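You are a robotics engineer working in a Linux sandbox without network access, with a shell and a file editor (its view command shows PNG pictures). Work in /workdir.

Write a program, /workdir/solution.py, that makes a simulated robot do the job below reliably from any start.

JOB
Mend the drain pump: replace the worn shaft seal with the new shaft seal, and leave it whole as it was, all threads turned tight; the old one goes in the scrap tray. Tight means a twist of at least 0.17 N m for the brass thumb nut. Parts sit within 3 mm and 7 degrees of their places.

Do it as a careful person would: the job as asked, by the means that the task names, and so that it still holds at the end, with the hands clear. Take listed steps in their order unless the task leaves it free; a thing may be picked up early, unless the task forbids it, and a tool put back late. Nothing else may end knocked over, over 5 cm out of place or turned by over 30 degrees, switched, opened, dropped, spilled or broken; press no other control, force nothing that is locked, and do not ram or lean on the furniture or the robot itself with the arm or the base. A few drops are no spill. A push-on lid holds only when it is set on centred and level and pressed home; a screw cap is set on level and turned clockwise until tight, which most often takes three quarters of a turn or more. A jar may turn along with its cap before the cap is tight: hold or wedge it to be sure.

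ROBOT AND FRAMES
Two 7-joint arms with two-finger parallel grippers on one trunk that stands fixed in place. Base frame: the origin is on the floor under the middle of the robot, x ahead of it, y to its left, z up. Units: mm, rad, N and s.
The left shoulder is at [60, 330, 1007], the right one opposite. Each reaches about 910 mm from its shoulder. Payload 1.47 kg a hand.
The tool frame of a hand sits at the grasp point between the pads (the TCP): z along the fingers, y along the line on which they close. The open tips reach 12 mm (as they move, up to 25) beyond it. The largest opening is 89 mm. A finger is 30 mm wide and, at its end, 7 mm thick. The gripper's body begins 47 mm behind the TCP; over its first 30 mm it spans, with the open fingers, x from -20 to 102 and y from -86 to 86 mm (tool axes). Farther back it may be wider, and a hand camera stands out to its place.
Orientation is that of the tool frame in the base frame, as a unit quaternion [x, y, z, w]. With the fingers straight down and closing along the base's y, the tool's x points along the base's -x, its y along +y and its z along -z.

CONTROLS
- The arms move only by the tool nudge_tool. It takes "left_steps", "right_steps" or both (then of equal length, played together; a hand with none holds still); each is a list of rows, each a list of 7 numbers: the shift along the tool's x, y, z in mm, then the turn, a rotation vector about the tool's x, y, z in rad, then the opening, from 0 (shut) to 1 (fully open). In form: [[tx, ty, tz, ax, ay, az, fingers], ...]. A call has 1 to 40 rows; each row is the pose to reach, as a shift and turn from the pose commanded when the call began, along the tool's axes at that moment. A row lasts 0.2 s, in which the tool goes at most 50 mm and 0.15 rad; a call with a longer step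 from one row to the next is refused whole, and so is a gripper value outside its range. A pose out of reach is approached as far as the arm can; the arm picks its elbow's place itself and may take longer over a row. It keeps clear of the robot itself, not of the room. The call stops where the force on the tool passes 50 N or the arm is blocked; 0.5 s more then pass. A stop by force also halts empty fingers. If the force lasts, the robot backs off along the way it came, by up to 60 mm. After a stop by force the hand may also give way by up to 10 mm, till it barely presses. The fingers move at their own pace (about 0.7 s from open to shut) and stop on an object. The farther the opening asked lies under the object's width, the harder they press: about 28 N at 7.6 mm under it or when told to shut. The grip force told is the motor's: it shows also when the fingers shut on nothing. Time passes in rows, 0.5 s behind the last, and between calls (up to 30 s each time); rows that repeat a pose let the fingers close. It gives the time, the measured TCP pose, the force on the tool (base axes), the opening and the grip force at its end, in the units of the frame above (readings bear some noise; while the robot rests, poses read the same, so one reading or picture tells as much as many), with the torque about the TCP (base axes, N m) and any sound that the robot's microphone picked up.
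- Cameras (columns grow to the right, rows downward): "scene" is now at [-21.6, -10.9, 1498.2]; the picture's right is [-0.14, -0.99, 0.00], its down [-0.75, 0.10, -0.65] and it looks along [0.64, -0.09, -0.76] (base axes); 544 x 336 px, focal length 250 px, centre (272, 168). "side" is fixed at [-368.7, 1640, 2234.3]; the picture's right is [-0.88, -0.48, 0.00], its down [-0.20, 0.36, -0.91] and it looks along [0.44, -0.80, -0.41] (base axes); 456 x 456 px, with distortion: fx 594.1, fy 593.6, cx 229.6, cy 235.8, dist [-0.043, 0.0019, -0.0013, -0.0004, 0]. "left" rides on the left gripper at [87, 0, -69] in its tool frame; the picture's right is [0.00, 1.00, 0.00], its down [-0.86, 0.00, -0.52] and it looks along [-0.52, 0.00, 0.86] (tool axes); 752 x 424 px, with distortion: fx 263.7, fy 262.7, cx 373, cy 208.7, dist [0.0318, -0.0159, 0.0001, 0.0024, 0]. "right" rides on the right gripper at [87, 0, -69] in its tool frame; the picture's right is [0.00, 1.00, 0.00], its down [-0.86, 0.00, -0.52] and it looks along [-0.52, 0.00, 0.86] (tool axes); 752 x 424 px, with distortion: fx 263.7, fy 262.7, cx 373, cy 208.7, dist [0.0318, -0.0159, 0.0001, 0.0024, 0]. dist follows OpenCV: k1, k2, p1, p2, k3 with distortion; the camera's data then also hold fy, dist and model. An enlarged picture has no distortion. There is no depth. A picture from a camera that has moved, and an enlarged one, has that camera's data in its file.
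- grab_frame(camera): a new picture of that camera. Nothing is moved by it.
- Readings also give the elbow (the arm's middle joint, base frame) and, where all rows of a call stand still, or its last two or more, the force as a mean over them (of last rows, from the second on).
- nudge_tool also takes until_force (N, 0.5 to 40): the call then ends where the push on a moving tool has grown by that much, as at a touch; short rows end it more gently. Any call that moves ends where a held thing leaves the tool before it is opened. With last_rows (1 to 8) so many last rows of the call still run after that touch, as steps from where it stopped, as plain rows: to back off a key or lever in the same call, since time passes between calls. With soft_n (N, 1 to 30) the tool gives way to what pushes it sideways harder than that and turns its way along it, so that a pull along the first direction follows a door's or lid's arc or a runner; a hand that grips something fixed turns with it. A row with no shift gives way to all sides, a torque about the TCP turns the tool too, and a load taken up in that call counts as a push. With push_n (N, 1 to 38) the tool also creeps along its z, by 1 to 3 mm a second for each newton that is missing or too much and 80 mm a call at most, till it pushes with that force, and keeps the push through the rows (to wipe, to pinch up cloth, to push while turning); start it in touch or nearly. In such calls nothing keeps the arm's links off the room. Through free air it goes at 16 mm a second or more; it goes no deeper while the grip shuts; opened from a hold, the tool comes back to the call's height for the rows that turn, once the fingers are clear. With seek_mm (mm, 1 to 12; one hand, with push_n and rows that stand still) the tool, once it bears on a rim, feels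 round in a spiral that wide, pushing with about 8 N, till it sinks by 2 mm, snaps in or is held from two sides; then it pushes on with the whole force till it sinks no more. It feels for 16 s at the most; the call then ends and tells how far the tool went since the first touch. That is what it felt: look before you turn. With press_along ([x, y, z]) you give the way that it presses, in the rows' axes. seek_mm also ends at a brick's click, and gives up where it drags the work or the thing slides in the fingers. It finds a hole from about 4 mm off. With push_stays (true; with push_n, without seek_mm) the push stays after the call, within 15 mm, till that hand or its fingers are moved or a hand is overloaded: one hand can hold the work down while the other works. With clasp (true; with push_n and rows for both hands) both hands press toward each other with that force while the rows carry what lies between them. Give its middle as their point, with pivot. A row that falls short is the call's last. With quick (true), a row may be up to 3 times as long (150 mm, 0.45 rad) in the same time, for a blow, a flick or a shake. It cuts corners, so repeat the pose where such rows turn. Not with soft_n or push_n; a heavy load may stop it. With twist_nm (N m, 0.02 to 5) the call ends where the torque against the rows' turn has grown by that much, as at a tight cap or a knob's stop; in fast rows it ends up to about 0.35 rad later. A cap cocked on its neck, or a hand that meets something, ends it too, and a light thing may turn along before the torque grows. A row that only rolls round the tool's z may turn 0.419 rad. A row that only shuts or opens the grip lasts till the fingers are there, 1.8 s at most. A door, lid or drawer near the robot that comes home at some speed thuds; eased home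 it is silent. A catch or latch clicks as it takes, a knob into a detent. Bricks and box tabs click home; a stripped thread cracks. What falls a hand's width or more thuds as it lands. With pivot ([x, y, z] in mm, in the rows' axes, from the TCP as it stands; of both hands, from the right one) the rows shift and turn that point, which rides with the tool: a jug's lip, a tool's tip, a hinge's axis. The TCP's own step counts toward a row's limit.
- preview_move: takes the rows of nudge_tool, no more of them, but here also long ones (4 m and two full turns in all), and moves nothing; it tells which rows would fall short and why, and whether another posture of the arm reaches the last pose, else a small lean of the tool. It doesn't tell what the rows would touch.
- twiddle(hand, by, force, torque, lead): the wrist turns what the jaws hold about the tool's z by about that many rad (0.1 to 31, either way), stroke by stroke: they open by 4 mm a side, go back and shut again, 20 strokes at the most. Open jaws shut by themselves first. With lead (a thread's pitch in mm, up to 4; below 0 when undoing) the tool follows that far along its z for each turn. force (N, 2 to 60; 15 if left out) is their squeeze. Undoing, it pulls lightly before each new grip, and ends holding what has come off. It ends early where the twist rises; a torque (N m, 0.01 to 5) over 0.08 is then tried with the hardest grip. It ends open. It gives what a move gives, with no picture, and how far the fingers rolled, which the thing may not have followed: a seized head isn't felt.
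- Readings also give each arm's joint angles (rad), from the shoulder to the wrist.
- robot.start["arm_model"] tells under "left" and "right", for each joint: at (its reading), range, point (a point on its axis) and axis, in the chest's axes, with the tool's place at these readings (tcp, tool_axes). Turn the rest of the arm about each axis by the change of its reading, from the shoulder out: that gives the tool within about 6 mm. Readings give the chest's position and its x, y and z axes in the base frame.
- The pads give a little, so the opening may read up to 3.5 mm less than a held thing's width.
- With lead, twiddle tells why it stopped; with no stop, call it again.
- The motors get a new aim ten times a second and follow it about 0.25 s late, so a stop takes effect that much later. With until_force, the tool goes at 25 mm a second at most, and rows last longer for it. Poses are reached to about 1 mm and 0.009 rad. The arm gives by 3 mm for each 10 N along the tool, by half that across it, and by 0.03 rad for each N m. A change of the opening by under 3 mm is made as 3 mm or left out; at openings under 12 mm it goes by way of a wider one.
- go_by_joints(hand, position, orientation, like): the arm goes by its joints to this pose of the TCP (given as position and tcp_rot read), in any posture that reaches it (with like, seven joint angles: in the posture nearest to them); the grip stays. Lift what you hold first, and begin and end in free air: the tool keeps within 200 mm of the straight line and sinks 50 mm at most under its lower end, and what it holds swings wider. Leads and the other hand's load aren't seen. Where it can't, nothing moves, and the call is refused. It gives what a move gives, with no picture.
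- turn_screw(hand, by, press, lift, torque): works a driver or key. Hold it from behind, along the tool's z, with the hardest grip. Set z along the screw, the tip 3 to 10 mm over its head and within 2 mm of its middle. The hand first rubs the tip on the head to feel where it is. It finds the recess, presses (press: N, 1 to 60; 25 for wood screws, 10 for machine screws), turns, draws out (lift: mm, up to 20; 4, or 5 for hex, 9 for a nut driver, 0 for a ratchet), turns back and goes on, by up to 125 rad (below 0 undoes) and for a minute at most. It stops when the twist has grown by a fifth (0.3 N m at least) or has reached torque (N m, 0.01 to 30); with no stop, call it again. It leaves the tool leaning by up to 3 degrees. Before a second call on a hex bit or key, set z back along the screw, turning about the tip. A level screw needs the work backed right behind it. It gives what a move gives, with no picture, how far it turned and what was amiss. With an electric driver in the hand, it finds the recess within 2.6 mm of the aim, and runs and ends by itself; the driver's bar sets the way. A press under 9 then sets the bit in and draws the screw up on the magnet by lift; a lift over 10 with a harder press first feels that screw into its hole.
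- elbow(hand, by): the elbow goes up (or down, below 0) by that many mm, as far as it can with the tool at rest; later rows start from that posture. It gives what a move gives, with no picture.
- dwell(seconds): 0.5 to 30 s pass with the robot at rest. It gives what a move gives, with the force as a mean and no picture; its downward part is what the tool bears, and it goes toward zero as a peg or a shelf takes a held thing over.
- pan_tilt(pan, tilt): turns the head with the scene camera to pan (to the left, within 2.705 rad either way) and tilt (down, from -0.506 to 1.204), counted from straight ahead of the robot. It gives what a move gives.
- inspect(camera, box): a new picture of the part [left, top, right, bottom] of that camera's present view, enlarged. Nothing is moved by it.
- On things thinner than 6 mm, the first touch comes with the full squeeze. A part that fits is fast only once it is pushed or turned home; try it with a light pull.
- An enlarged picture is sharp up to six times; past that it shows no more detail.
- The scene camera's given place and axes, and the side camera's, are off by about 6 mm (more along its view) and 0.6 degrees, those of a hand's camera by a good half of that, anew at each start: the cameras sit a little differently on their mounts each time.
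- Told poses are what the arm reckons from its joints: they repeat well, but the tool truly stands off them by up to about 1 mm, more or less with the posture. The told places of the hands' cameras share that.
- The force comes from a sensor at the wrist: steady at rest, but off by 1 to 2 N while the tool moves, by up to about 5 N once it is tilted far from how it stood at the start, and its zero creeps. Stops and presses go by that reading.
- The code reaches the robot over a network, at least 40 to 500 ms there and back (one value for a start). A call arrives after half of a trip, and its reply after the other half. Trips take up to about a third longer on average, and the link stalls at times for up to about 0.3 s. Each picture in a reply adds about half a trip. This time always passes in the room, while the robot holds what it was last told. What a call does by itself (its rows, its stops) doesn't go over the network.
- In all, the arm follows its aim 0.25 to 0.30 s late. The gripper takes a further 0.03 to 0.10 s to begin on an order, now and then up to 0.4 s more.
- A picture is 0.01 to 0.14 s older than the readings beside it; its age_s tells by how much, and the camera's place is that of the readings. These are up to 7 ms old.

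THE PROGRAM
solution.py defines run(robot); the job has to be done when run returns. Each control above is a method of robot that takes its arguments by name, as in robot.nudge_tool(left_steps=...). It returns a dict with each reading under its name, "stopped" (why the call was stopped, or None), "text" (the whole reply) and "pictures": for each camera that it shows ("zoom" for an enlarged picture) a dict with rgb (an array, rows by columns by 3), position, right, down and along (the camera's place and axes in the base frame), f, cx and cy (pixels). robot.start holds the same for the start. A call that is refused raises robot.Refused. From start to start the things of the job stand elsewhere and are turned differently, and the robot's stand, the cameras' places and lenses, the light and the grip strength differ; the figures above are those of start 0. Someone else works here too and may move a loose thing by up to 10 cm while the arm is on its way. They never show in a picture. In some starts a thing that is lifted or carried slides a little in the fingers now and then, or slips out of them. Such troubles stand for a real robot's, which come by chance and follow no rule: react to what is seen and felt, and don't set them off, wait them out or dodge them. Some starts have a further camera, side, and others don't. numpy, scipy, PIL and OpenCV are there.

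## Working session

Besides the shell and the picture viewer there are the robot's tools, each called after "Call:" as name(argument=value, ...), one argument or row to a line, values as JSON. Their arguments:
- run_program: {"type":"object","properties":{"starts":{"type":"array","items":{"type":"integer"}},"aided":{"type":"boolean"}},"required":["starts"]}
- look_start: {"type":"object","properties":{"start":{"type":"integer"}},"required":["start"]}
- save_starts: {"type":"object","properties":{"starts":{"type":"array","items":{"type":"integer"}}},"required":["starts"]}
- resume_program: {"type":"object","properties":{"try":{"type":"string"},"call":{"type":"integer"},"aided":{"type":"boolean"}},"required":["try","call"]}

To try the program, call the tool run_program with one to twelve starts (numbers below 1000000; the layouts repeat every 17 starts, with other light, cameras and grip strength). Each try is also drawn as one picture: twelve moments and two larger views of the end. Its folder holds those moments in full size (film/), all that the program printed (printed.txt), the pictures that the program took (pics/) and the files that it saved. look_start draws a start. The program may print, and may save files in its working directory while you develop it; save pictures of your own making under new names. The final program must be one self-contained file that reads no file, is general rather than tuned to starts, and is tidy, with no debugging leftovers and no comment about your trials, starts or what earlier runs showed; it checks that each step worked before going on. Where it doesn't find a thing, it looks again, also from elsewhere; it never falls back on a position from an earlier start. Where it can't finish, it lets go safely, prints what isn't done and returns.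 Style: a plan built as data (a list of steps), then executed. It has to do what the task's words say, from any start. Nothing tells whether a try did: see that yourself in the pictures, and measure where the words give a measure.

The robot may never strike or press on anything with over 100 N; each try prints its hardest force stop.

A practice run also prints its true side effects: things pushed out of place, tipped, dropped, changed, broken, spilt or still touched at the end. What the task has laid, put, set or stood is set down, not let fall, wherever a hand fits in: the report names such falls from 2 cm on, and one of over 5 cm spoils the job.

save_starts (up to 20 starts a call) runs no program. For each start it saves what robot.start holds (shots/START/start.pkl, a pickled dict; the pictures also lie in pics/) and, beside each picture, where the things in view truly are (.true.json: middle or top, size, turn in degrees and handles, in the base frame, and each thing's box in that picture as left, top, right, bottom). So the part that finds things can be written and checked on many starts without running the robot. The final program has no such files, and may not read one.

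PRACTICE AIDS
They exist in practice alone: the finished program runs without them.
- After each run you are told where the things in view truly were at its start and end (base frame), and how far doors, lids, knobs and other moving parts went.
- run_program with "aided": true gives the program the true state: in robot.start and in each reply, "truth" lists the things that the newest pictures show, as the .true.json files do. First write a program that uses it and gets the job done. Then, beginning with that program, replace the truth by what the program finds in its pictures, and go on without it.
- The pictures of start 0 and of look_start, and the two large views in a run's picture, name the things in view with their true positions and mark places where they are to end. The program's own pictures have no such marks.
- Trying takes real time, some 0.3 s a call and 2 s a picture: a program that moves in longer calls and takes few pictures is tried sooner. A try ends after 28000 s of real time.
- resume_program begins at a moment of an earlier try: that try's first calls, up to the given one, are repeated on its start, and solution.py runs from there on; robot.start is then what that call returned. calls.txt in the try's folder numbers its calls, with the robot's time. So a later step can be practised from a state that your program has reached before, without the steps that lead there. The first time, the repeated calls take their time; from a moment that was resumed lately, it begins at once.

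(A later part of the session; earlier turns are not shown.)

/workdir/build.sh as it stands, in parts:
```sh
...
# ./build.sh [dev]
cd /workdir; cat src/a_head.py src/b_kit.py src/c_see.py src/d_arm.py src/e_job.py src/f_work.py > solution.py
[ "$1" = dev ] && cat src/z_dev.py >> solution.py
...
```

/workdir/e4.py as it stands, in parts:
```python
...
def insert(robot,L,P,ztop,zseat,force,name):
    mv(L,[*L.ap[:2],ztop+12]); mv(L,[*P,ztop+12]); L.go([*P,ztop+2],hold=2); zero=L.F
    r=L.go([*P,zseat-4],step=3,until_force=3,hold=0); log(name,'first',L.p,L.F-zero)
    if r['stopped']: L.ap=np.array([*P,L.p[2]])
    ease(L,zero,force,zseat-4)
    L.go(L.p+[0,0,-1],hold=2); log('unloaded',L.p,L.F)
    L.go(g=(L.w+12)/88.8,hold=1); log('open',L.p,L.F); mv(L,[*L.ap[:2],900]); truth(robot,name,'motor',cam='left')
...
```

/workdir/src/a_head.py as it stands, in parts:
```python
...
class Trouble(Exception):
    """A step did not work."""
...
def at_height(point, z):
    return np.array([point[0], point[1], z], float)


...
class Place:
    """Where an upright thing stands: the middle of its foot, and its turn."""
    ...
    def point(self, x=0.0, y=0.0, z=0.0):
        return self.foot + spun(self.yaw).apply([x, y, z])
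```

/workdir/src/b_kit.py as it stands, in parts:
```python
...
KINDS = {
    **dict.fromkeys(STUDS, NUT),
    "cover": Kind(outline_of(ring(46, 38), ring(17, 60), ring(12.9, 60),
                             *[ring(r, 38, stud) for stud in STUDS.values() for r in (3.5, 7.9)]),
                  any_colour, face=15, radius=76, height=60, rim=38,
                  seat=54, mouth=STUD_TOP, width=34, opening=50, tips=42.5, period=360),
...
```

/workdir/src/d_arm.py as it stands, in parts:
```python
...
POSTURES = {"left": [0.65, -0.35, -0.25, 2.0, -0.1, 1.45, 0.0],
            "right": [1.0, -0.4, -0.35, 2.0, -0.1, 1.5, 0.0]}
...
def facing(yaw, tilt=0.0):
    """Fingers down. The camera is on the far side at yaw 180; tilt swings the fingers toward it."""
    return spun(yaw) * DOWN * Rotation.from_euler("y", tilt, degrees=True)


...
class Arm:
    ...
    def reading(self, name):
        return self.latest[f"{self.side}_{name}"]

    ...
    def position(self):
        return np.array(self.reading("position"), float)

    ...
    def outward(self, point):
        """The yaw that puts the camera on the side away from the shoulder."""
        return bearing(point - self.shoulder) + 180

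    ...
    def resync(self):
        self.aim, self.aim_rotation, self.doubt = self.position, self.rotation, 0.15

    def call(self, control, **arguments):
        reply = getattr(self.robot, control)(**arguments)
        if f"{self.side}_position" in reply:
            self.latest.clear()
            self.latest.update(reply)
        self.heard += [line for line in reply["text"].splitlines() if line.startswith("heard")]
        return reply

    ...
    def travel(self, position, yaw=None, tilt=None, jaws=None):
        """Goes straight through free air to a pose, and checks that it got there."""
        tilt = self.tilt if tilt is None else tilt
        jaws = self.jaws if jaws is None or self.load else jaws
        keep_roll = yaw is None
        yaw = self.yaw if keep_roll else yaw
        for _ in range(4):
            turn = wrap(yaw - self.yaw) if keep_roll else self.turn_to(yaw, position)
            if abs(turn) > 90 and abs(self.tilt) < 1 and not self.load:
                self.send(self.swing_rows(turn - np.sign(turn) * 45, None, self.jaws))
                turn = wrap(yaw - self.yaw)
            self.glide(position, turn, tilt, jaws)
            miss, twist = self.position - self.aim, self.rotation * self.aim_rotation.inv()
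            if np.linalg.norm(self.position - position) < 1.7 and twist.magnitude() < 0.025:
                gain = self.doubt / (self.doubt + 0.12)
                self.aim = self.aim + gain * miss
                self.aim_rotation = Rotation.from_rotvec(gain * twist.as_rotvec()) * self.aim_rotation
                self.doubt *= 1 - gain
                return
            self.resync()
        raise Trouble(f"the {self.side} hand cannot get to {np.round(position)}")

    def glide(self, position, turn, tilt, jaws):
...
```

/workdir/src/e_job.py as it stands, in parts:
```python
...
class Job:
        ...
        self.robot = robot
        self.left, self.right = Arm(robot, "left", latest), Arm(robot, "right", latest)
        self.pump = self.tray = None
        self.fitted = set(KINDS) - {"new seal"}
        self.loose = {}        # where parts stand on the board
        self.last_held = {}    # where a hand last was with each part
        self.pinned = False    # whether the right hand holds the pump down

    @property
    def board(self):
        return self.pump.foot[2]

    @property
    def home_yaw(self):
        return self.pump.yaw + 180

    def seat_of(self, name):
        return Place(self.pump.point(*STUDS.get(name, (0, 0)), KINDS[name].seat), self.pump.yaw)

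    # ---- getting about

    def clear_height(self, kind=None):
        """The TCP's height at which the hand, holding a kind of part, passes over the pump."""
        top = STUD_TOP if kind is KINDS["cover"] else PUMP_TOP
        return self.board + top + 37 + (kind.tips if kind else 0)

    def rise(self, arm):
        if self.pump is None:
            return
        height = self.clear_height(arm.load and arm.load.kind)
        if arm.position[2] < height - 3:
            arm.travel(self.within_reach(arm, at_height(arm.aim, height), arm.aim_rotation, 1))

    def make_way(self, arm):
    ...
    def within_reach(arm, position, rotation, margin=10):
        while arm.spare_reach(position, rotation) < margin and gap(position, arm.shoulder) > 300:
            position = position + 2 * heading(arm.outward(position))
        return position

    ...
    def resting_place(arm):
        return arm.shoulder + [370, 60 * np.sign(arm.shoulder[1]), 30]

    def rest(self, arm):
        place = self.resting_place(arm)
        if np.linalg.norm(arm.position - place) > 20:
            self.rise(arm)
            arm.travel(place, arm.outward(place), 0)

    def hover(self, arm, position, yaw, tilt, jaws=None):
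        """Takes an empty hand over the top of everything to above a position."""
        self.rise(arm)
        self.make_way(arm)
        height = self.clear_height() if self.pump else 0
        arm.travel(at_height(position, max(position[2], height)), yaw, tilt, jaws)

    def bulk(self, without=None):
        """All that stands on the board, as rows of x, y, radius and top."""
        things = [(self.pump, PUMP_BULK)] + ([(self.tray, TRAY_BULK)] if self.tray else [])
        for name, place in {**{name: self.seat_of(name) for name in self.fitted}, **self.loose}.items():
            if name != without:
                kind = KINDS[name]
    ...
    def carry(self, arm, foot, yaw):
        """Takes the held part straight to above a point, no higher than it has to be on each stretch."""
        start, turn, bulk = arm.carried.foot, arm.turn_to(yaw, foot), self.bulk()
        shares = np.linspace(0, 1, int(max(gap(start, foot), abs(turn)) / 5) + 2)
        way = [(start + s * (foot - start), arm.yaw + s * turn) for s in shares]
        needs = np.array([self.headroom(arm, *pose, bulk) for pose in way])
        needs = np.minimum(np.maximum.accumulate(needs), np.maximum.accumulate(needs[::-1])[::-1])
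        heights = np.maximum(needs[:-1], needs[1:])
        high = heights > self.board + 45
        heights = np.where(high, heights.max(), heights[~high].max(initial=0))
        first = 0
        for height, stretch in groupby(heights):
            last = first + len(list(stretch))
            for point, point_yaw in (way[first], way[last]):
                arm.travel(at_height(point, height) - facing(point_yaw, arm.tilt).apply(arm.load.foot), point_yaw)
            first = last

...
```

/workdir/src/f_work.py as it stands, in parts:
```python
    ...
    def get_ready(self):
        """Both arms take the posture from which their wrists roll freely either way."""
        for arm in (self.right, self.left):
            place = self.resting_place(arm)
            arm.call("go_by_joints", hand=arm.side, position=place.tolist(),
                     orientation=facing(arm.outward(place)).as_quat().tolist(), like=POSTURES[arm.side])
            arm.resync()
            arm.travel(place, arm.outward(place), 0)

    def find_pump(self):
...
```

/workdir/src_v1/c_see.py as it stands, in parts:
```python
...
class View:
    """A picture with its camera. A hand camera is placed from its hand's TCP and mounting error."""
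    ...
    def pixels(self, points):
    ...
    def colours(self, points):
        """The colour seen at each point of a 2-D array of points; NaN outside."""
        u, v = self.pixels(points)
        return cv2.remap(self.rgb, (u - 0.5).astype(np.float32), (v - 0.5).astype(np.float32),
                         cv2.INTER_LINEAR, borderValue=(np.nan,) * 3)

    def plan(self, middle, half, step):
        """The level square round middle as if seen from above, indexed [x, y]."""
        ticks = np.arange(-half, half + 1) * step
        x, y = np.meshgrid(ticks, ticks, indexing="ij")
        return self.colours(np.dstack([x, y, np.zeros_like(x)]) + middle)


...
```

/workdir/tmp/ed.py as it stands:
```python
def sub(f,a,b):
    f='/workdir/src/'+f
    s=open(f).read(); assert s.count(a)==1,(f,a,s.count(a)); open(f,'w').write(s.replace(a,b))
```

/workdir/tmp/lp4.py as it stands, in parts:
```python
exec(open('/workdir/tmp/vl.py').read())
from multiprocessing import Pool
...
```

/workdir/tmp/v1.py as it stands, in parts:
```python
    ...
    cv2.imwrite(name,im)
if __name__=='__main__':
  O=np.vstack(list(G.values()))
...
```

Call:
run_program(
  starts=[16],
  aided=true,
)

```text
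start 16: the program ran to its end; ended at 109 s after 71 calls; force stops 0; side effects: none; picture: runs/020_start16/film.png
truly, at the start (base frame, mm): new shaft seal middle [497.0, -136.0, 748.0], turned -12.0 degrees; back plate middle [665.0, 80.0, 798.0], turned -90.0 degrees; pump cover middle [661.0, 80.0, 824.0], turned -90.0 degrees; brass thumb nut middle [720.0, 80.0, 840.0], turned -90.0 degrees; brass thumb nut middle [642.0, 130.0, 840.0], turned -90.0 degrees; brass thumb nut middle [642.0, 30.0, 840.0], turned -90.0 degrees; scrap tray top [636.0, -118.0, 744.0], turned -145.0 degrees; scrap tray middle [636.0, -118.0, 752.0], turned -145.0 degrees; pump kit board middle [620.0, 80.0, 735.0], turned -90.0 degrees; pump motor middle [665.0, 80.0, 792.0], turned -90.0 degrees
truly, at the end (base frame, mm): new shaft seal middle [497.0, -136.0, 748.0], turned -12.0 degrees; back plate middle [665.0, 80.0, 798.0], turned -90.0 degrees; impeller middle [665.0, 80.0, 818.0], turned -90.0 degrees; pump cover middle [661.0, 80.0, 824.0], turned -90.0 degrees; impeller cap middle [665.0, 80.0, 835.0], turned -90.0 degrees; brass thumb nut middle [720.0, 80.0, 840.0], turned -90.0 degrees; brass thumb nut middle [642.0, 130.0, 840.0], turned -90.0 degrees; brass thumb nut middle [642.0, 30.0, 840.0], turned -90.0 degrees; scrap tray top [636.0, -118.0, 744.0], turned -145.0 degrees; pump motor middle [665.0, 80.0, 792.0], turned -90.0 degrees; pump kit board middle [620.0, 80.0, 735.0], turned -90.0 degrees; scrap tray middle [636.0, -118.0, 752.0], turned -145.0 degrees; leaflet middle [925.0, -16.0, 863.0], turned -85.0 degrees
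```

```bash
cd /workdir && grep -E " AT |TROUBLE" runs/020_start16/log.txt | sed -e 's/  */ /g' -e 's/\. / /g' | cut -c1-330
```

```text
 16.2 AT -15 0 184 None 0 q [ 33 37 -15 75 10 70 18.] elbow [248.0, 224.1, 1212.0]
 17.7 AT -23 50 151 out 0 q [ 28 32 -12 87 7 62 -5.] elbow [241.9, 245.1, 1226.9]
 19.1 AT -88 85 151 None 0 q [ 32 19 -16 108 6 54 14.] elbow [187.1, 267.0, 1269.0]
 20.6 AT -88 85 66 None 0 q [ 31 27 -14 111 9 43 11.] elbow [218.9, 251.1, 1245.9]
 22.3 AT -175 195 66 None 0 q [ 26 9 -19 137 6 34 3.] elbow [155.0, 302.9, 1288.0]
 23.3 AT -175 195 45 None 0 q [ 26 13 -18 137 7 31 3.] elbow [170.1, 294.8, 1281.1]
 24.8 AT -175 195 151 None 0 q [ 27 -1 -19 133 -1 49 8.] elbow [105.9, 326.0, 1301.1]
 26.8 AT look q [ 32 -6 -12 132 -3 29 2.] elbow [84.9, 327.9, 1304.0]
 28.9 AT -230 195 151 None 0 q [ 29 -12 -21 144 -5 48 13.] elbow [56.9, 352.9, 1304.1]
 30.2 AT -175 195 151 None 0 q [ 29 -1 -22 132 -1 49 8.] elbow [107.0, 326.0, 1301.0]
 31.6 AT -175 195 45 None 0 q [ 27 13 -19 137 9 31 1.] elbow [170.0, 294.0, 1280.9]
 33.0 AT -140 140 66 None 0 q [ 30 17 -17 127 8 37 8.] elbow [182.1, 276.1, 1273.1]
 34.4 AT -140 140 151 None 0 q [ 31 7 -19 123 3 50 12.] elbow [140.9, 301.1, 1292.2]
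 36.3 AT look q [ 35 -6 -15 132 -2 29 1.] elbow [86.1, 328.8, 1304.0]
 38.5 AT -15 0 184 None 0 q [ 33 37 -15 74 9 70 18.] elbow [249.0, 224.0, 1211.1]
 40.1 AT 30 0 151 out 0 q [ 27 49 -10 59 8 73 -3.] elbow [292.0, 223.0, 1161.0]
 41.6 AT -15 0 184 None 0 q [ 32 36 -14 75 9 69 18.] elbow [248.1, 225.9, 1213.0]
 43.1 AT -23 50 151 out 0 q [ 28 32 -12 87 7 61 -4.] elbow [241.8, 246.1, 1227.0]
 44.5 AT -88 85 151 None 0 q [ 32 18 -16 108 6 54 14.] elbow [187.1, 267.9, 1268.8]
 46.0 AT -88 85 66 None 0 q [ 30 27 -14 111 9 43 12.] elbow [219.9, 251.0, 1246.0]
 47.7 AT -175 195 66 None 0 q [ 25 10 -18 137 5 34 3.] elbow [155.9, 303.2, 1288.1]
 48.7 AT -175 195 45 None 0 q [ 25 13 -17 137 7 31 2.] elbow [171.0, 296.2, 1280.9]
 50.2 AT -175 195 151 None 0 q [ 25 -1 -18 133 -1 49 8.] elbow [106.0, 326.8, 1301.0]
 52.0 AT look q [ 31 -6 -11 133 -3 28 2.] elbow [84.0, 328.0, 1303.9]
 54.1 AT -230 195 151 None 0 q [ 28 -12 -20 143 -6 48 13.] elbow [57.0, 352.1, 1304.0]
 55.4 AT -175 195 151 None 0 q [ 28 -1 -21 132 -1 49 8.] elbow [107.1, 326.0, 1301.0]
 56.9 AT -175 195 45 None 0 q [ 26 13 -19 137 8 31 1.] elbow [170.2, 295.0, 1282.0]
 58.1 AT -140 140 66 None 0 q [ 30 17 -16 127 7 37 8.] elbow [182.0, 278.0, 1274.0]
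 59.6 AT -140 140 151 None 0 q [ 30 7 -17 123 3 50 12.] elbow [141.0, 300.9, 1292.2]
 61.5 AT look q [ 34 -6 -14 132 -2 29 1.] elbow [85.1, 328.1, 1304.0]
 63.7 AT -15 0 184 None 0 q [ 33 37 -14 75 9 70 18.] elbow [248.9, 225.0, 1211.8]
 65.2 AT 30 0 151 out 0 q [ 27 49 -10 59 8 73 -3.] elbow [291.0, 224.1, 1161.9]
 66.6 AT -15 0 184 None 0 q [ 32 36 -14 75 9 70 18.] elbow [248.0, 226.0, 1212.0]
 68.1 AT -23 50 151 out 0 q [ 27 32 -11 87 7 61 -4.] elbow [240.9, 247.0, 1228.1]
 69.7 AT -88 85 151 None 0 q [ 31 19 -15 107 6 55 14.] elbow [188.0, 268.0, 1267.9]
 71.2 AT -88 85 66 None 0 q [ 32 27 -16 111 10 43 11.] elbow [218.1, 248.0, 1246.1]
 72.8 AT -175 195 66 None 0 q [ 28 10 -20 137 6 34 3.] elbow [153.9, 301.0, 1288.1]
 73.9 AT -175 195 45 None 0 q [ 27 13 -19 137 8 31 1.] elbow [170.1, 294.0, 1281.0]
 75.4 AT -175 195 151 None 0 q [ 28 -1 -20 132 -1 49 8.] elbow [107.0, 326.0, 1300.8]
 77.2 AT look q [ 33 -6 -14 132 -3 29 3.] elbow [85.1, 327.9, 1304.1]
 79.3 AT -230 195 151 None 0 q [ 25 -12 -17 144 -5 48 12.] elbow [56.0, 348.8, 1304.0]
 80.6 AT -175 195 151 None 0 q [ 25 -1 -18 133 -0 48 8.] elbow [106.0, 326.0, 1301.1]
 82.0 AT -175 195 45 None 0 q [ 28 13 -20 137 9 31 1.] elbow [170.1, 292.0, 1281.0]
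 83.3 AT -140 140 66 None 0 q [ 31 17 -18 127 8 38 8.] elbow [182.0, 275.2, 1273.0]
 84.8 AT -140 140 151 None 0 q [ 32 7 -19 123 3 50 11.] elbow [140.9, 300.3, 1292.1]
 86.8 AT look q [ 35 -6 -15 132 -4 29 3.] elbow [85.1, 328.9, 1304.0]
 89.0 AT -15 0 184 None 0 q [ 32 36 -13 75 8 69 19.] elbow [248.2, 226.9, 1214.0]
 90.5 AT 30 0 151 out 0 q [26 49 -8 59 6 73 -3.] elbow [291.9, 226.1, 1162.0]
 91.4 AT elbow 300 0.9000000000000057 q [26 48 -8 59 6 73 -3.] elbow [291.9, 226.1, 1162.0] time: 91.4|left_position: [692.6, 83.5, 885.9]|left_tcp_rot: [0.983, -0.186, -0.002, 0.001]|left_contact_force: [0.1, -0.1, 0.1]|left_ft_torque: [0.0, 0.01, 0.01]|left_grip_width: 0.0|left_finger_force: 22.7|left_joint angles: [0.449, 0.8
 93.0 AT elbow -40 1.5999999999999943 q [ 47 60 -55 57 46 82 -18.] elbow [275.0, 162.0, 1127.1] time: 93.0|left_position: [693.0, 82.7, 885.3]|left_tcp_rot: [0.982, -0.187, -0.001, 0.001]|left_contact_force: [0.1, -0.3, -0.4]|left_ft_torque: [0.04, 0.02, 0.01]|left_grip_width: 0.0|left_finger_force: 22.4|left_joint angles: [0.82
 94.7 AT elbow 300 1.7000000000000028 q [25 49 -6 59 5 73 -2.] elbow [293.9, 229.0, 1161.1] time: 94.7|left_position: [693.6, 84.0, 885.7]|left_tcp_rot: [0.983, -0.186, -0.001, 0.0]|left_contact_force: [0.1, 0.5, -0.2]|left_ft_torque: [-0.08, 0.01, 0.0]|left_grip_width: 0.0|left_finger_force: 22.9|left_joint angles: [0.431, 0.84
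 96.2 AT -15 0 184 None 0 q [ 30 36 -10 75 6 70 20.] elbow [251.0, 230.0, 1213.0]
 97.8 AT 30 0 151 out 0 q [25 48 -6 59 5 72 -2.] elbow [292.9, 229.0, 1162.0]
 100.2 AT -175 195 151 None 0 q [ 21 -1 -14 132 -0 49 8.] elbow [106.9, 326.0, 1301.0]
 101.2 AT elbow 300 1.0 q [ 21 -1 -14 132 -0 49 8.] elbow [106.9, 326.0, 1301.0] time: 101.2|left_position: [487.4, 276.5, 886.0]|left_tcp_rot: [1.0, 0.003, -0.002, 0.001]|left_contact_force: [-0.3, 0.1, -0.4]|left_ft_torque: [-0.02, -0.04, 0.01]|left_grip_width: 0.0|left_finger_force: 22.5|left_joint angles: [0.372, -0.019, -0.
 103.4 AT elbow -40 2.200000000000003 q [ 98 -31 -86 130 -36 58 35.] elbow [133.1, 465.9, 1260.9] time: 103.4|left_position: [487.2, 276.7, 886.0]|left_tcp_rot: [1.0, 0.003, -0.002, 0.0]|left_contact_force: [0.1, 0.3, -0.3]|left_ft_torque: [-0.03, 0.03, 0.0]|left_grip_width: 0.0|left_finger_force: 22.4|left_joint angles: [1.716,
 104.8 AT elbow 300 1.3999999999999915 q [ 90 -8 -82 132 -11 50 16.] elbow [111.9, 366.1, 1297.9] time: 104.8|left_position: [487.0, 275.8, 886.4]|left_tcp_rot: [1.0, 0.002, -0.002, 0.0]|left_contact_force: [-0.1, -0.8, 0.1]|left_ft_torque: [0.09, -0.01, 0.01]|left_grip_width: 0.0|left_finger_force: 23.4|left_joint angles: [1.57
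 107.1 AT -15 0 184 None 0 q [ 171 -46 -129 73 -36 76 41.] elbow [298.1, 326.0, 1185.1]
 108.6 AT 30 0 151 out 0 q [ 176 -60 -125 56 -46 82 18.] elbow [332.0, 306.8, 1127.1]
```

```bash
cd /workdir && cat > tmp/p33.py <<'EOF'
from ed import sub
sub('d_arm.py','''    @property
    def yaw(self):''','''    @property
    def contorted(self):
        """The upper arm has swivelled round, which cuts the arm's reach."""
        return abs(self.reading("joint angles")[2]) > 1.0

    @property
    def yaw(self):''')
sub('d_arm.py','''        """Goes straight through free air to a pose, and checks that it got there."""
''','''        if not self.reaches(position, yaw, tilt, jaws):
            raise Trouble(f"the {self.side} hand cannot get to {np.round(position)}")

    def reaches(self, position, yaw=None, tilt=None, jaws=None):
        """Goes straight through free air to a pose; tells whether it got there."""
''')
sub('d_arm.py','''                self.doubt *= 1 - gain
                return
            self.resync()
        raise Trouble(f"the {self.side} hand cannot get to {np.round(position)}")
''','''                self.doubt *= 1 - gain
                return True
            self.resync()
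        return False
''')
sub('e_job.py','''    def rise(self, arm):
        if self.pump is None:
            return
        height = self.clear_height(arm.load and arm.load.kind)
        if arm.position[2] < height - 3:
            arm.travel(self.within_reach(arm, at_height(arm.aim, height), arm.aim_rotation, 1))
''','''    def rise(self, arm):
        if self.pump and arm.position[2] < self.clear_height() - 3:
            arm.reaches(self.within_reach(arm, at_height(arm.aim, self.clear_height()), arm.aim_rotation, 1))
            if arm.position[2] < self.clear_height() - 10:
                raise Trouble(f"the {arm.side} hand cannot rise")
''')
sub('e_job.py','''            self.rise(arm)
            arm.travel(place, arm.outward(place), 0)

''','''            self.rise(arm)
            if not arm.reaches(place, arm.outward(place), 0) or arm.contorted:
                self.straighten(arm)

    def straighten(self, arm):
        """Gives an arm, at its resting place, the posture in which it reaches far and rolls either way."""
        place = self.resting_place(arm)
        if self.pump:
            arm.reaches(place)
        arm.call("go_by_joints", hand=arm.side, position=place.tolist(),
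                 orientation=facing(arm.outward(place)).as_quat().tolist(), like=POSTURES[arm.side])
        arm.resync()
        arm.travel(place, arm.outward(place), 0)

''')
sub('e_job.py','''        height = self.clear_height() if self.pump else 0
        arm.travel(at_height(position, max(position[2], height)), yaw, tilt, jaws)
''','''        position = at_height(position, max(position[2], self.clear_height() if self.pump else 0))
        if not arm.reaches(position, yaw, tilt, jaws) or arm.contorted:
            self.straighten(arm)
            arm.travel(position, yaw, tilt, jaws)
''')
sub('e_job.py','''        high = heights > self.board + 45
        heights = np.where(high, heights.max(), heights[~high].max(initial=0))
''','''        levels = np.digitize(heights - self.board, (20, 45))
        heights = [heights[levels == level].max() for level in levels]
''')
sub('f_work.py','''        """Both arms take the posture from which their wrists roll freely either way."""
        for arm in (self.right, self.left):
            place = self.resting_place(arm)
            arm.call("go_by_joints", hand=arm.side, position=place.tolist(),
                     orientation=facing(arm.outward(place)).as_quat().tolist(), like=POSTURES[arm.side])
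            arm.resync()
            arm.travel(place, arm.outward(place), 0)
''','''        self.straighten(self.right)
        self.straighten(self.left)
''')
EOF
cd tmp && python3 p33.py && cd .. && ./build.sh dev && python3 tmp/mock.py 2 | tail -2 && cat >> tmp/vl.py <<'EOF'
def load_drop(f):
    d=pickle.load(open(f,'rb')); vs=[]
    for pic,tcp,o,ax in d['views']:
        v=View(pic); v.origin,v.axes,v.tcp=o,ax,tcp; vs.append(v)
    d['views']=vs; d['pump']=Place(*d['pump']); d['tray']=Place(*d['tray']); d['loose']={k:Place(*p) for k,p in d['loose'].items()}; d['id']=f.split('start')[1].replace('/drop','.')[:-4]
    return d
def drops(run='019'): return [load_drop(f) for f in sorted(glob.glob(f'/workdir/runs/{run}_start*/drop*.pkl'))]
EOF
cat > tmp/dm.py <<'EOF'
exec(open('/workdir/tmp/vl.py').read())
T=[]
for d in drops():
    if len(d['views'])==4:
        t=d['truth']; v=d['views'][2]; u,w=v.pixels(np.array(t['centre'],float)); r=int((KINDS[d['name']].radius+16)*v.picture['f']/np.linalg.norm(v.origin-t['centre']))
        im=cv2.getRectSubPix(v.rgb.astype(np.uint8),(2*r,2*r),(float(u),float(w))); im=cv2.resize(im,(200,200),interpolation=cv2.INTER_AREA)[...,::-1].copy()
        cv2.putText(im,f"{d['id']} t{t['tilt']} z{t['centre'][2]-740:.0f}",(2,12),0,.45,(255,255,255),1); T.append(im)
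print(len(T)); T+=[T[0]*0]*(-len(T)%8)
cv2.imwrite('/workdir/tmp/m.png',np.vstack([np.hstack(T[i:i+8]) for i in range(0,len(T),8)]))
EOF
python3 tmp/dm.py
```

```text
1401 solution.py
The pump is mended.
2 sim 1517 s nudges 860 calls 958 cpu 2 off: {} worn-tray [-0. -0.  4.]
37
```

View /workdir/tmp/m.png

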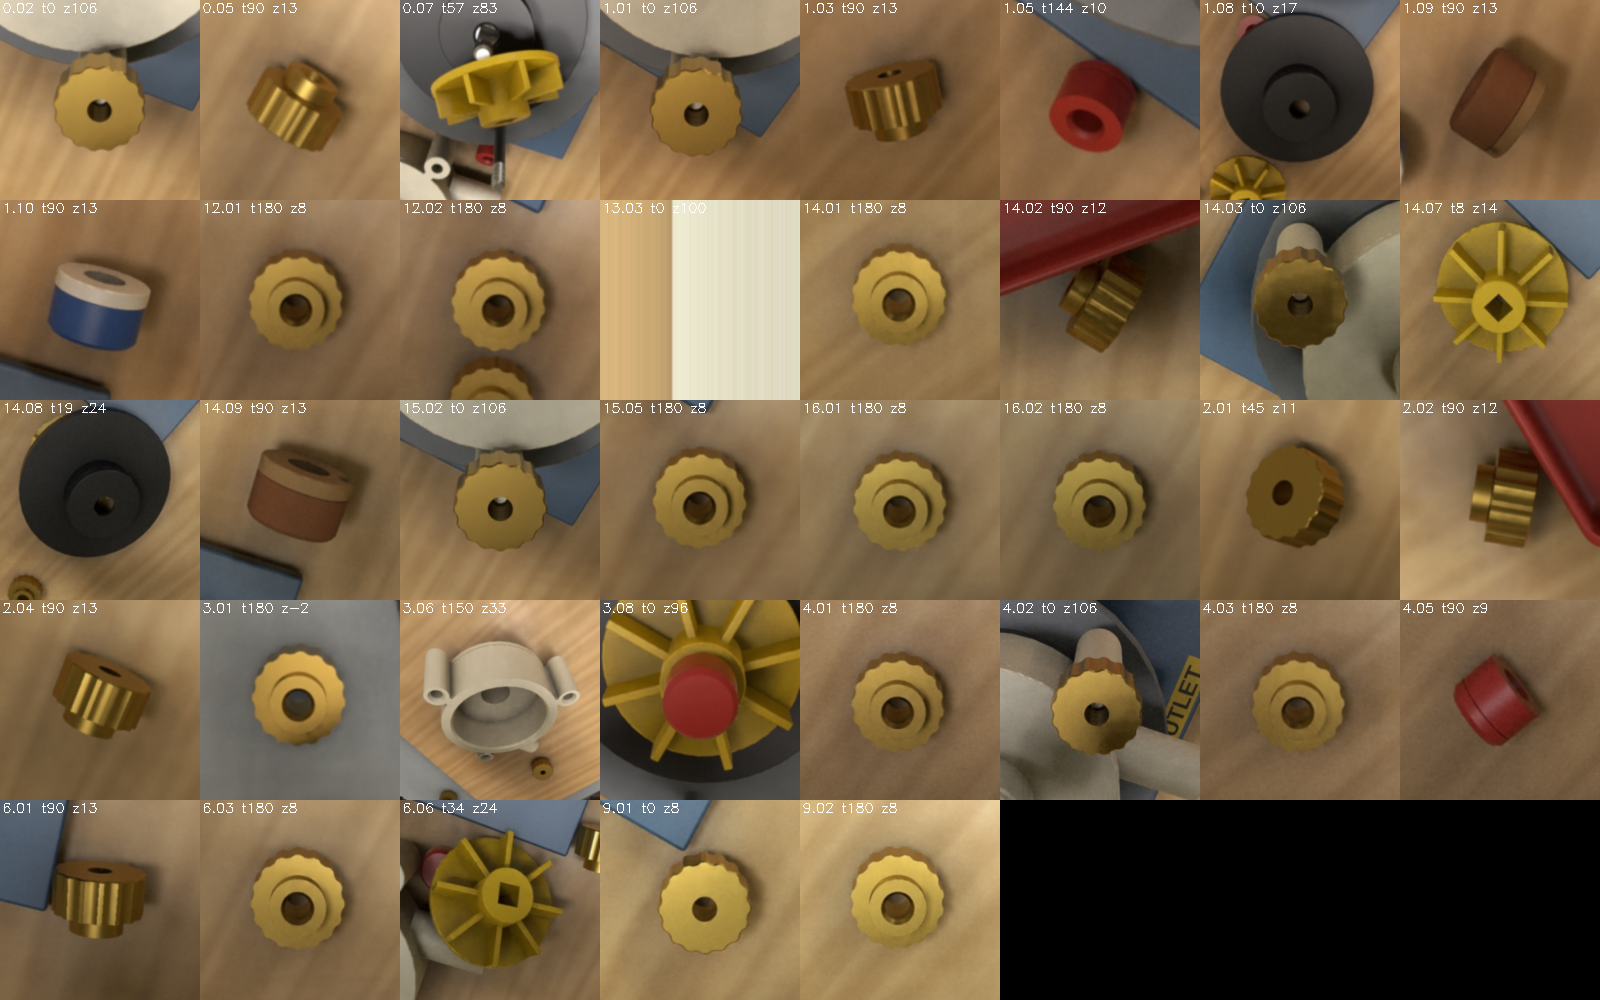

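```bash
cd /workdir && cat > tmp/pose.py <<'EOF'
exec(open('/workdir/tmp/vl.py').read())
SOLIDS={'nut':[(4,7,0,6),(3.25,12.3,6,16)],'cap':[(4.7,8.9,0,10),(0,8.9,10,13)],'seal':[(5.75,12.6,0,12),(5.75,13,12,16)],
 'impeller':[(5,28,0,2.5),(5,11,2.5,20)],'back plate':[(14,46,0,6),(5.8,21,6,20)],'cover':[(40,46,0,35),(12.9,46,35,38),(12.9,17,38,60)]}
def solids(name): return np.array(SOLIDS['nut' if 'nut' in name else 'seal' if 'seal' in name else name],float)
@dataclass
class Pose:
    middle: np.ndarray
    axis: np.ndarray
def unit(v): return v/np.linalg.norm(v,axis=-1,keepdims=True)
def solid_edges(body,pose,eye):
    """edge points of a stack of tubes that the eye sees, and the edges' directions"""
    foot=pose.middle-pose.axis*body[-1,3]/2
    side=unit(np.cross(pose.axis,eye-foot)+1e-9); front=np.cross(side,pose.axis)
    P,T=[],[]
    for bore,radius,low,high in body:
        for r,z in product((bore,radius),(low,high)):
            a=np.linspace(0,2*np.pi,int(min(3*r,48)),endpoint=False)[:,None]
            P.append(foot+z*pose.axis+r*(np.cos(a)*front+np.sin(a)*side)); T.append(np.cos(a)*side-np.sin(a)*front)
        c=radius/max((eye-foot)@front,radius)
        z=np.arange(low+1,high,max(2,(high-low)/8))[:,None]
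        for s in (-1,1):
            P.append(foot+z*pose.axis+radius*(c*front+s*np.sqrt(1-c*c)*side)); T.append(np.tile(pose.axis,(len(z),1)))
    P,T=np.vstack(P),np.vstack(T)
    rays=unit(eye-P); steps=np.geomspace(.6,2.2*body[:,1].max(),14)
    q=(P-foot)[:,None]+steps[:,None]*rays[:,None]
    z=(q@pose.axis)[...,None]; r=np.sqrt(np.maximum(np.sum(q*q,axis=2)[...,None]-z*z,0))
    hidden=((r>body[:,0]+.1)&(r<body[:,1]-.1)&(z>=body[:,2])&(z<=body[:,3])).any(axis=(1,2))
    return P[~hidden],T[~hidden],rays[~hidden]
def edges_near2(view, points, normals, across, reach):
    ticks = np.linspace(-reach, reach, 17)
    line = points[:, None] + ticks[:, None] * normals[:, None]
    profile = np.mean([view.colours(line + s * across[:,None]) for s in (-0.5, 0, 0.5)], axis=0)
    slope = np.linalg.norm(np.gradient(profile, ticks, axis=1), axis=2)
    slope[np.isnan(slope).any(axis=1)] = 0
    k = 1 + np.argmax((slope * np.exp(-(ticks / reach) ** 2))[:, 1:-1], axis=1)
    before, peak, after = (slope[np.arange(len(k)), k + i] for i in (-1, 0, 1))
    shift = np.clip(0.5 * (after - before) / np.maximum(2 * peak - before - after, 1e-6), -1, 1)
    clear = (peak >= before) & (peak >= after)
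    return ticks[k] + shift * reach / 8, clear * peak ** 2 / (peak ** 2 + 12.0 ** 2)
def fit_pose(views,body,pose,reaches):
    size=body[:,1].max()
    for reach in reaches:
        D,O,C=[],[],[]
        for v in views:
            p,t,rays=solid_edges(body,pose,v.origin); n=unit(np.cross(t,rays)+1e-9)
            o,c=edges_near2(v,p,n,t,reach); D.append(np.hstack([n,np.cross(p-pose.middle,n)/size])); O.append(o); C.append(c)
        design,offsets,clarity=np.vstack(D),np.concatenate(O),np.concatenate(C)
        change=np.zeros(6)
        for _ in range(5):
            w=clarity/(1+((offsets-design@change)/(reach/4))**2); W=design.T*w
            change=np.linalg.solve(W@design+.05*np.eye(6),W@offsets)
        pose=Pose(pose.middle+change[:3],Rotation.from_rotvec(change[3:]/size).apply(pose.axis))
    return pose,float(np.mean(clarity*(np.abs(offsets-design@change)<.7)))
def sphere(n):
    z=np.linspace(-1,1,n); a=np.arange(n)*2.399963; r=np.sqrt(1-z*z); return np.c_[r*np.cos(a),r*np.sin(a),z]
def best_poses(views,body,middle):
    s=body[:,1].max()/13
    F=sorted((fit_pose(views,body,Pose(middle,a),np.array([5,4,3])*s**.7) for a in sphere(50)),key=lambda f:-f[1])
    return sorted((fit_pose(views,body,p,(3*s**.5,2,2,1.5,1.2)) for p,_ in F[:12]),key=lambda f:-f[1])
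def tile(v,body,pose,text,R):
    u,w=v.pixels(pose.middle); r=int((R+16)*v.picture['f']/np.linalg.norm(v.origin-pose.middle))
    im=cv2.getRectSubPix(v.rgb.astype(np.uint8),(2*r,2*r),(float(u),float(w))); im=cv2.resize(im,(200,200),interpolation=cv2.INTER_AREA)[...,::-1].copy()
    a,b=v.pixels(solid_edges(body,pose,v.origin)[0])
    for x,y in zip((a-u-.5)*100/r+100,(b-w-.5)*100/r+100): cv2.circle(im,(int(x),int(y)),1,(0,255,0),-1)
    cv2.putText(im,text,(2,12),0,.42,(255,255,255),1); return im
def sheet(T,f='/workdir/tmp/m.png'):
    T=T+[T[0]*0]*(-len(T)%8); cv2.imwrite(f,np.vstack([np.hstack(T[i:i+8]) for i in range(0,len(T),8)]))
tilt_of=lambda p:np.degrees(np.arccos(np.clip(p.axis[2],-1,1)))
if __name__=='__main__':
    T=[]; rs=np.random.RandomState(0)
    for d in drops():
        if len(d['views'])<4 or d['id']=='13.03': continue
        t=d['truth']; body=solids(d['name']); c=np.array(t['centre'],float); t0=time.time()
        F=best_poses(d['views'][2:],body,c+rs.uniform(-2.5,2.5,3)); p,s=F[0]
        riv=max([q for a,q in F if a.axis@p.axis<.9],default=0)
        print(d['id'],d['name'],'true',t['tilt'],'got %.0f'%tilt_of(p),p.middle-c,'%.2f rival %.2f'%(s,riv),'%.1fs'%(time.time()-t0),'BAD'*int(abs(tilt_of(p)-t['tilt'])>8))
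        T.append(tile(d['views'][2],body,p,f"{d['id']} t{t['tilt']} {tilt_of(p):.0f}",KINDS[d['name']].radius))
    sheet(T)
EOF
python3 tmp/pose.py
```

```text
0.02 left nut true 0 got 2 [ 0.17 -0.3  -0.04] 0.85 rival 0.56 0.4s 
0.05 far nut true 90 got 88 [-0.2   0.08  0.66] 0.67 rival 0.50 0.4s 
0.07 impeller true 57 got 57 [-0.24 -0.49  0.04] 0.56 rival 0.31 0.5s 
1.01 left nut true 0 got 3 [0.57 1.4  0.54] 0.74 rival 0.55 0.4s 
1.03 far nut true 90 got 90 [0.32 1.57 0.75] 0.70 rival 0.50 0.4s 
1.05 cap true 144 got 11 [-0.22 -0.35 -6.41] 0.54 rival 0.47 0.4s BAD
1.08 back plate true 10 got 10 [-0.    1.45 -0.09] 0.64 rival 0.32 0.6s 
1.09 worn seal true 90 got 90 [ 0.5   1.51 -1.15] 0.75 rival 0.59 0.5s 
1.10 new seal true 90 got 90 [-0.12  2.13 -0.42] 0.86 rival 0.47 0.5s 
12.01 left nut true 180 got 178 [0.41 0.89 1.64] 0.71 rival 0.61 0.4s 
12.02 right nut true 180 got 0 [-0.27  0.68 -4.07] 0.70 rival 0.67 0.4s BAD
14.01 left nut true 180 got 174 [ 0.34 -0.28  1.22] 0.71 rival 0.70 0.4s 
14.02 right nut true 90 got 86 [ 0.68 -0.58  0.66] 0.69 rival 0.54 0.4s 
14.03 far nut true 0 got 3 [ 0.58 -1.06 -0.47] 0.85 rival 0.58 0.4s 
14.07 impeller true 8 got 8 [ 0.14 -0.86  1.2 ] 0.68 rival 0.42 0.5s 
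14.08 back plate true 19 got 19 [ 0.45 -0.95  0.5 ] 0.68 rival 0.43 0.6s 
14.09 worn seal true 90 got 90 [ 0.23 -0.92  0.02] 0.83 rival 0.63 0.5s 
15.02 left nut true 0 got 2 [ 0.33 -0.61  0.51] 0.86 rival 0.57 0.4s 
15.05 far nut true 180 got 3 [-0.76  0.34 -6.12] 0.75 rival 0.72 0.4s BAD
16.01 left nut true 180 got 1 [-0.87  1.16 -5.66] 0.74 rival 0.71 0.4s BAD
16.02 right nut true 180 got 1 [-0.44  0.89 -4.37] 0.76 rival 0.74 0.4s BAD
2.01 left nut true 45 got 46 [-0.11  0.23  0.19] 0.92 rival 0.54 0.4s 
2.02 right nut true 90 got 83 [-0.47 -1.15 -0.69] 0.61 rival 0.48 0.4s 
2.04 far nut true 90 got 87 [ 0.36 -0.09  1.05] 0.79 rival 0.45 0.4s 
3.01 left nut true 180 got 176 [ 0.45 -0.15  0.84] 0.73 rival 0.67 0.4s 
3.06 cover true 150 got 149 [4.25 0.44 2.03] 0.40 rival 0.18 0.8s 
3.08 cap true 0 got 1 [-0.08 -0.66 -1.42] 0.84 rival 0.70 0.4s 
4.01 left nut true 180 got 1 [-0.63  1.44 -5.41] 0.73 rival 0.68 0.4s BAD
4.02 right nut true 0 got 4 [ 0.45  1.66 -1.03] 0.81 rival 0.65 0.4s 
4.03 far nut true 180 got 173 [-1.46  1.13 -0.  ] 0.71 rival 0.68 0.4s 
4.05 cap true 90 got 86 [ 0.35  0.96 -0.22] 0.76 rival 0.68 0.4s 
6.01 left nut true 90 got 88 [0.33 0.5  1.31] 0.75 rival 0.52 0.4s 
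6.03 far nut true 180 got 0 [ 0.33  0.24 -3.83] 0.79 rival 0.75 0.4s BAD
6.06 impeller true 34 got 34 [-0.26  0.35 -0.33] 0.73 rival 0.43 0.5s 
9.01 left nut true 0 got 15 [-3.42 -0.76 -3.77] 0.75 rival 0.57 0.4s BAD
9.02 right nut true 180 got 178 [0.76 0.   3.12] 0.82 rival 0.80 0.4s 
```

View /workdir/tmp/m.png

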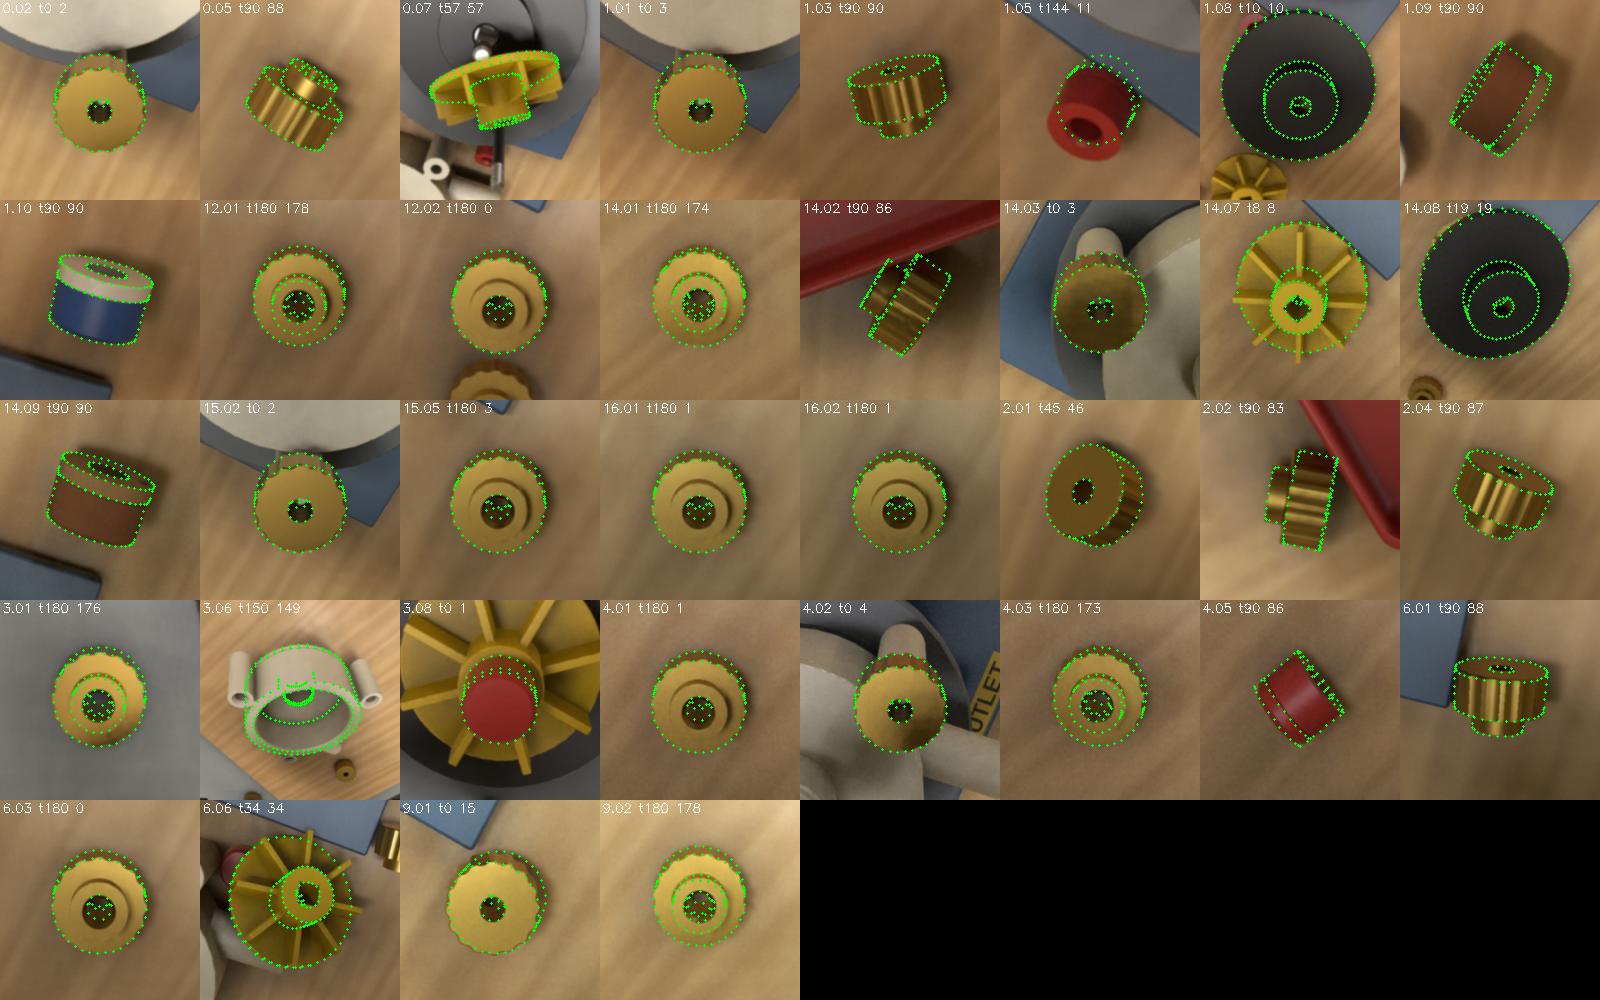

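```bash
cd /workdir && cat > tmp/pose2.py <<'EOF'
import sys; sys.path.insert(0,'/workdir/tmp')
from pose import *
import pose as M
S={}
for d in drops():
    if len(d['views'])<4 or d['id'] in('13.03','9.01'): continue
    t=d['truth']; body=solids(d['name']); c=np.array(t['centre'],float)
    F=[f for f in best_poses(d['views'][2:],body,c)+[fit_pose(d['views'][2:],body,Pose(c,np.array([np.sin(np.radians(t['tilt']))*np.cos(a),np.sin(np.radians(t['tilt']))*np.sin(a),np.cos(np.radians(t['tilt']))])),(3,2,2,1.5,1.2)) for a in np.arange(0,6.2,.4)] if abs(tilt_of(f[0])-t['tilt'])<8]
    k='nut' if 'nut' in d['name'] else 'seal' if 'seal' in d['name'] else d['name']
    S.setdefault(k,[]).append((d['views'][2:],max(F,key=lambda f:f[1])[0]))
def tot(k,b): return np.mean([fit_pose(v,np.array(b,float),p,(1.5,1.2,1.0))[1] for v,p in S[k]])
def tune(k,make,x,steps):
    x=list(x); best=tot(k,make(*x)); print(k,'from',best)
    for it in range(3):
        for i,st in enumerate(steps):
            for s in (-2,-1,1,2):
                y=list(x); y[i]+=s*st; q=tot(k,make(*y))
                if q>best+.002: best,x=q,y
    print(k,np.round(x,2),best)
tune('nut',lambda a,b,c,d,e:[(a,b,0,c),(d,e,c,16)],(4,7,6,3.25,12.3),(.25,.25,.5,.25,.15))
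tune('cap',lambda a,b,c:[(a,b,0,c),(0,b,c,13)],(4.7,8.9,10),(.25,.15,.5))
tune('seal',lambda a,b,c,d:[(a,b,0,c),(a,d,c,16)],(5.75,12.6,12,13),(.25,.15,.5,.15))
tune('impeller',lambda a,b,c,d:[(a,b,0,c),(a,d,c,20)],(5,28,2.5,11),(.25,.25,.5,.25))
EOF
python3 tmp/pose2.py
```

```text
nut from 0.6959735362426095
nut [ 4.25  7.5   5.    3.   12.3 ] 0.7651948669682378
cap from 0.6906987428665161
cap [ 4.45  8.75 10.  ] 0.7229068676630656
seal from 0.7781355381011963
seal [ 5.75 12.9  12.   13.  ] 0.7896220088005066
impeller from 0.5932320157686869
impeller [ 4.25 28.    3.5  10.75] 0.6411614020665487
```

```bash
cd /workdir && sed -i "s/^SOLIDS=.*/SOLIDS={'nut':[(4.25,7.5,0,5),(3,12.3,5,16)],'cap':[(4.5,8.8,0,10),(0,8.8,10,13)],'seal':[(5.75,12.9,0,12),(5.75,13,12,16)],/; s/'impeller':\[(5,28,0,2.5),(5,11,2.5,20)\]/'impeller':[(4.3,28,0,3),(4.3,11,3,20)]/" tmp/pose.py && cat > tmp/col.py <<'EOF'
import sys; sys.path.insert(0,'/workdir/tmp')
from pose import *
import matplotlib; matplotlib.use('Agg'); import matplotlib.pyplot as plt
fig,ax=plt.subplots(1,2,figsize=(16,8)); C={'nut':'orange','cap':'red','worn':'brown','new':'blue','impeller':'y','back':'k','cover':'g'}
rs=np.random.RandomState(0); W=[]
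for d in drops():
    v=d['views'][0]; wood=np.nanmedian(v.plan(d['pump'].point(-45,0),16,10.).reshape(-1,3),axis=0); W.append([wood[0],wood[1]/wood[0],wood[2]/wood[0]])
    def put(px,c,n=60):
        px=px[~np.isnan(px).any(1)]
        if not len(px): return
        px=px[rs.choice(len(px),n)]+1; ax[0].plot(px[:,1]/px[:,0],px[:,2]/px[:,0],'.',c=c,ms=2); q=px/wood; ax[1].plot(q[:,1]/q[:,0],q[:,2]/q[:,0],'.',c=c,ms=2)
    put(v.plan(d['pump'].point(-170,-20),12,3.).reshape(-1,3),'c',30); put(v.plan(d['pump'].point(100,0),10,2.).reshape(-1,3),'c',30)
    put(v.colours(np.array([[d['pump'].point(x,y,8) for x in (-72,-68,68,72) for y in(-72,-68,68,72)]]))[0],'m',6)
    t=d['truth']
    if t and t['centre'][2]>700:
        u,w=v.pixels(np.array(t['centre'],float)); r=int(.6*KINDS[d['name']].radius*(.6 if d['name']=='cover' else 1)*264/np.linalg.norm(v.origin-t['centre']))
        if r<u<752-r and r<w<424-r: put(v.rgb[int(w)-r:int(w)+r+1,int(u)-r:int(u)+r+1].reshape(-1,3),C['nut' if 'nut' in d['name'] else d['name'].split()[0]],40 if 'nut' in d['name'] else 100)
W=np.array(W); print(W.min(0),W.max(0))
ax[0].set_xlim(.1,1.4);ax[0].set_ylim(0,1.8);ax[1].set_xlim(.1,1.8);ax[1].set_ylim(0,3); [a.grid() for a in ax]; plt.tight_layout(); plt.savefig('/workdir/tmp/m.png',dpi=90)
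EOF
python3 tmp/col.py
```

```text
Traceback (most recent call last):
  File "/workdir/tmp/col.py", line 3, in <module>
    import matplotlib; matplotlib.use('Agg'); import matplotlib.pyplot as plt
    ^^^^^^^^^^^^^^^^^
ModuleNotFoundError: No module named 'matplotlib'
```

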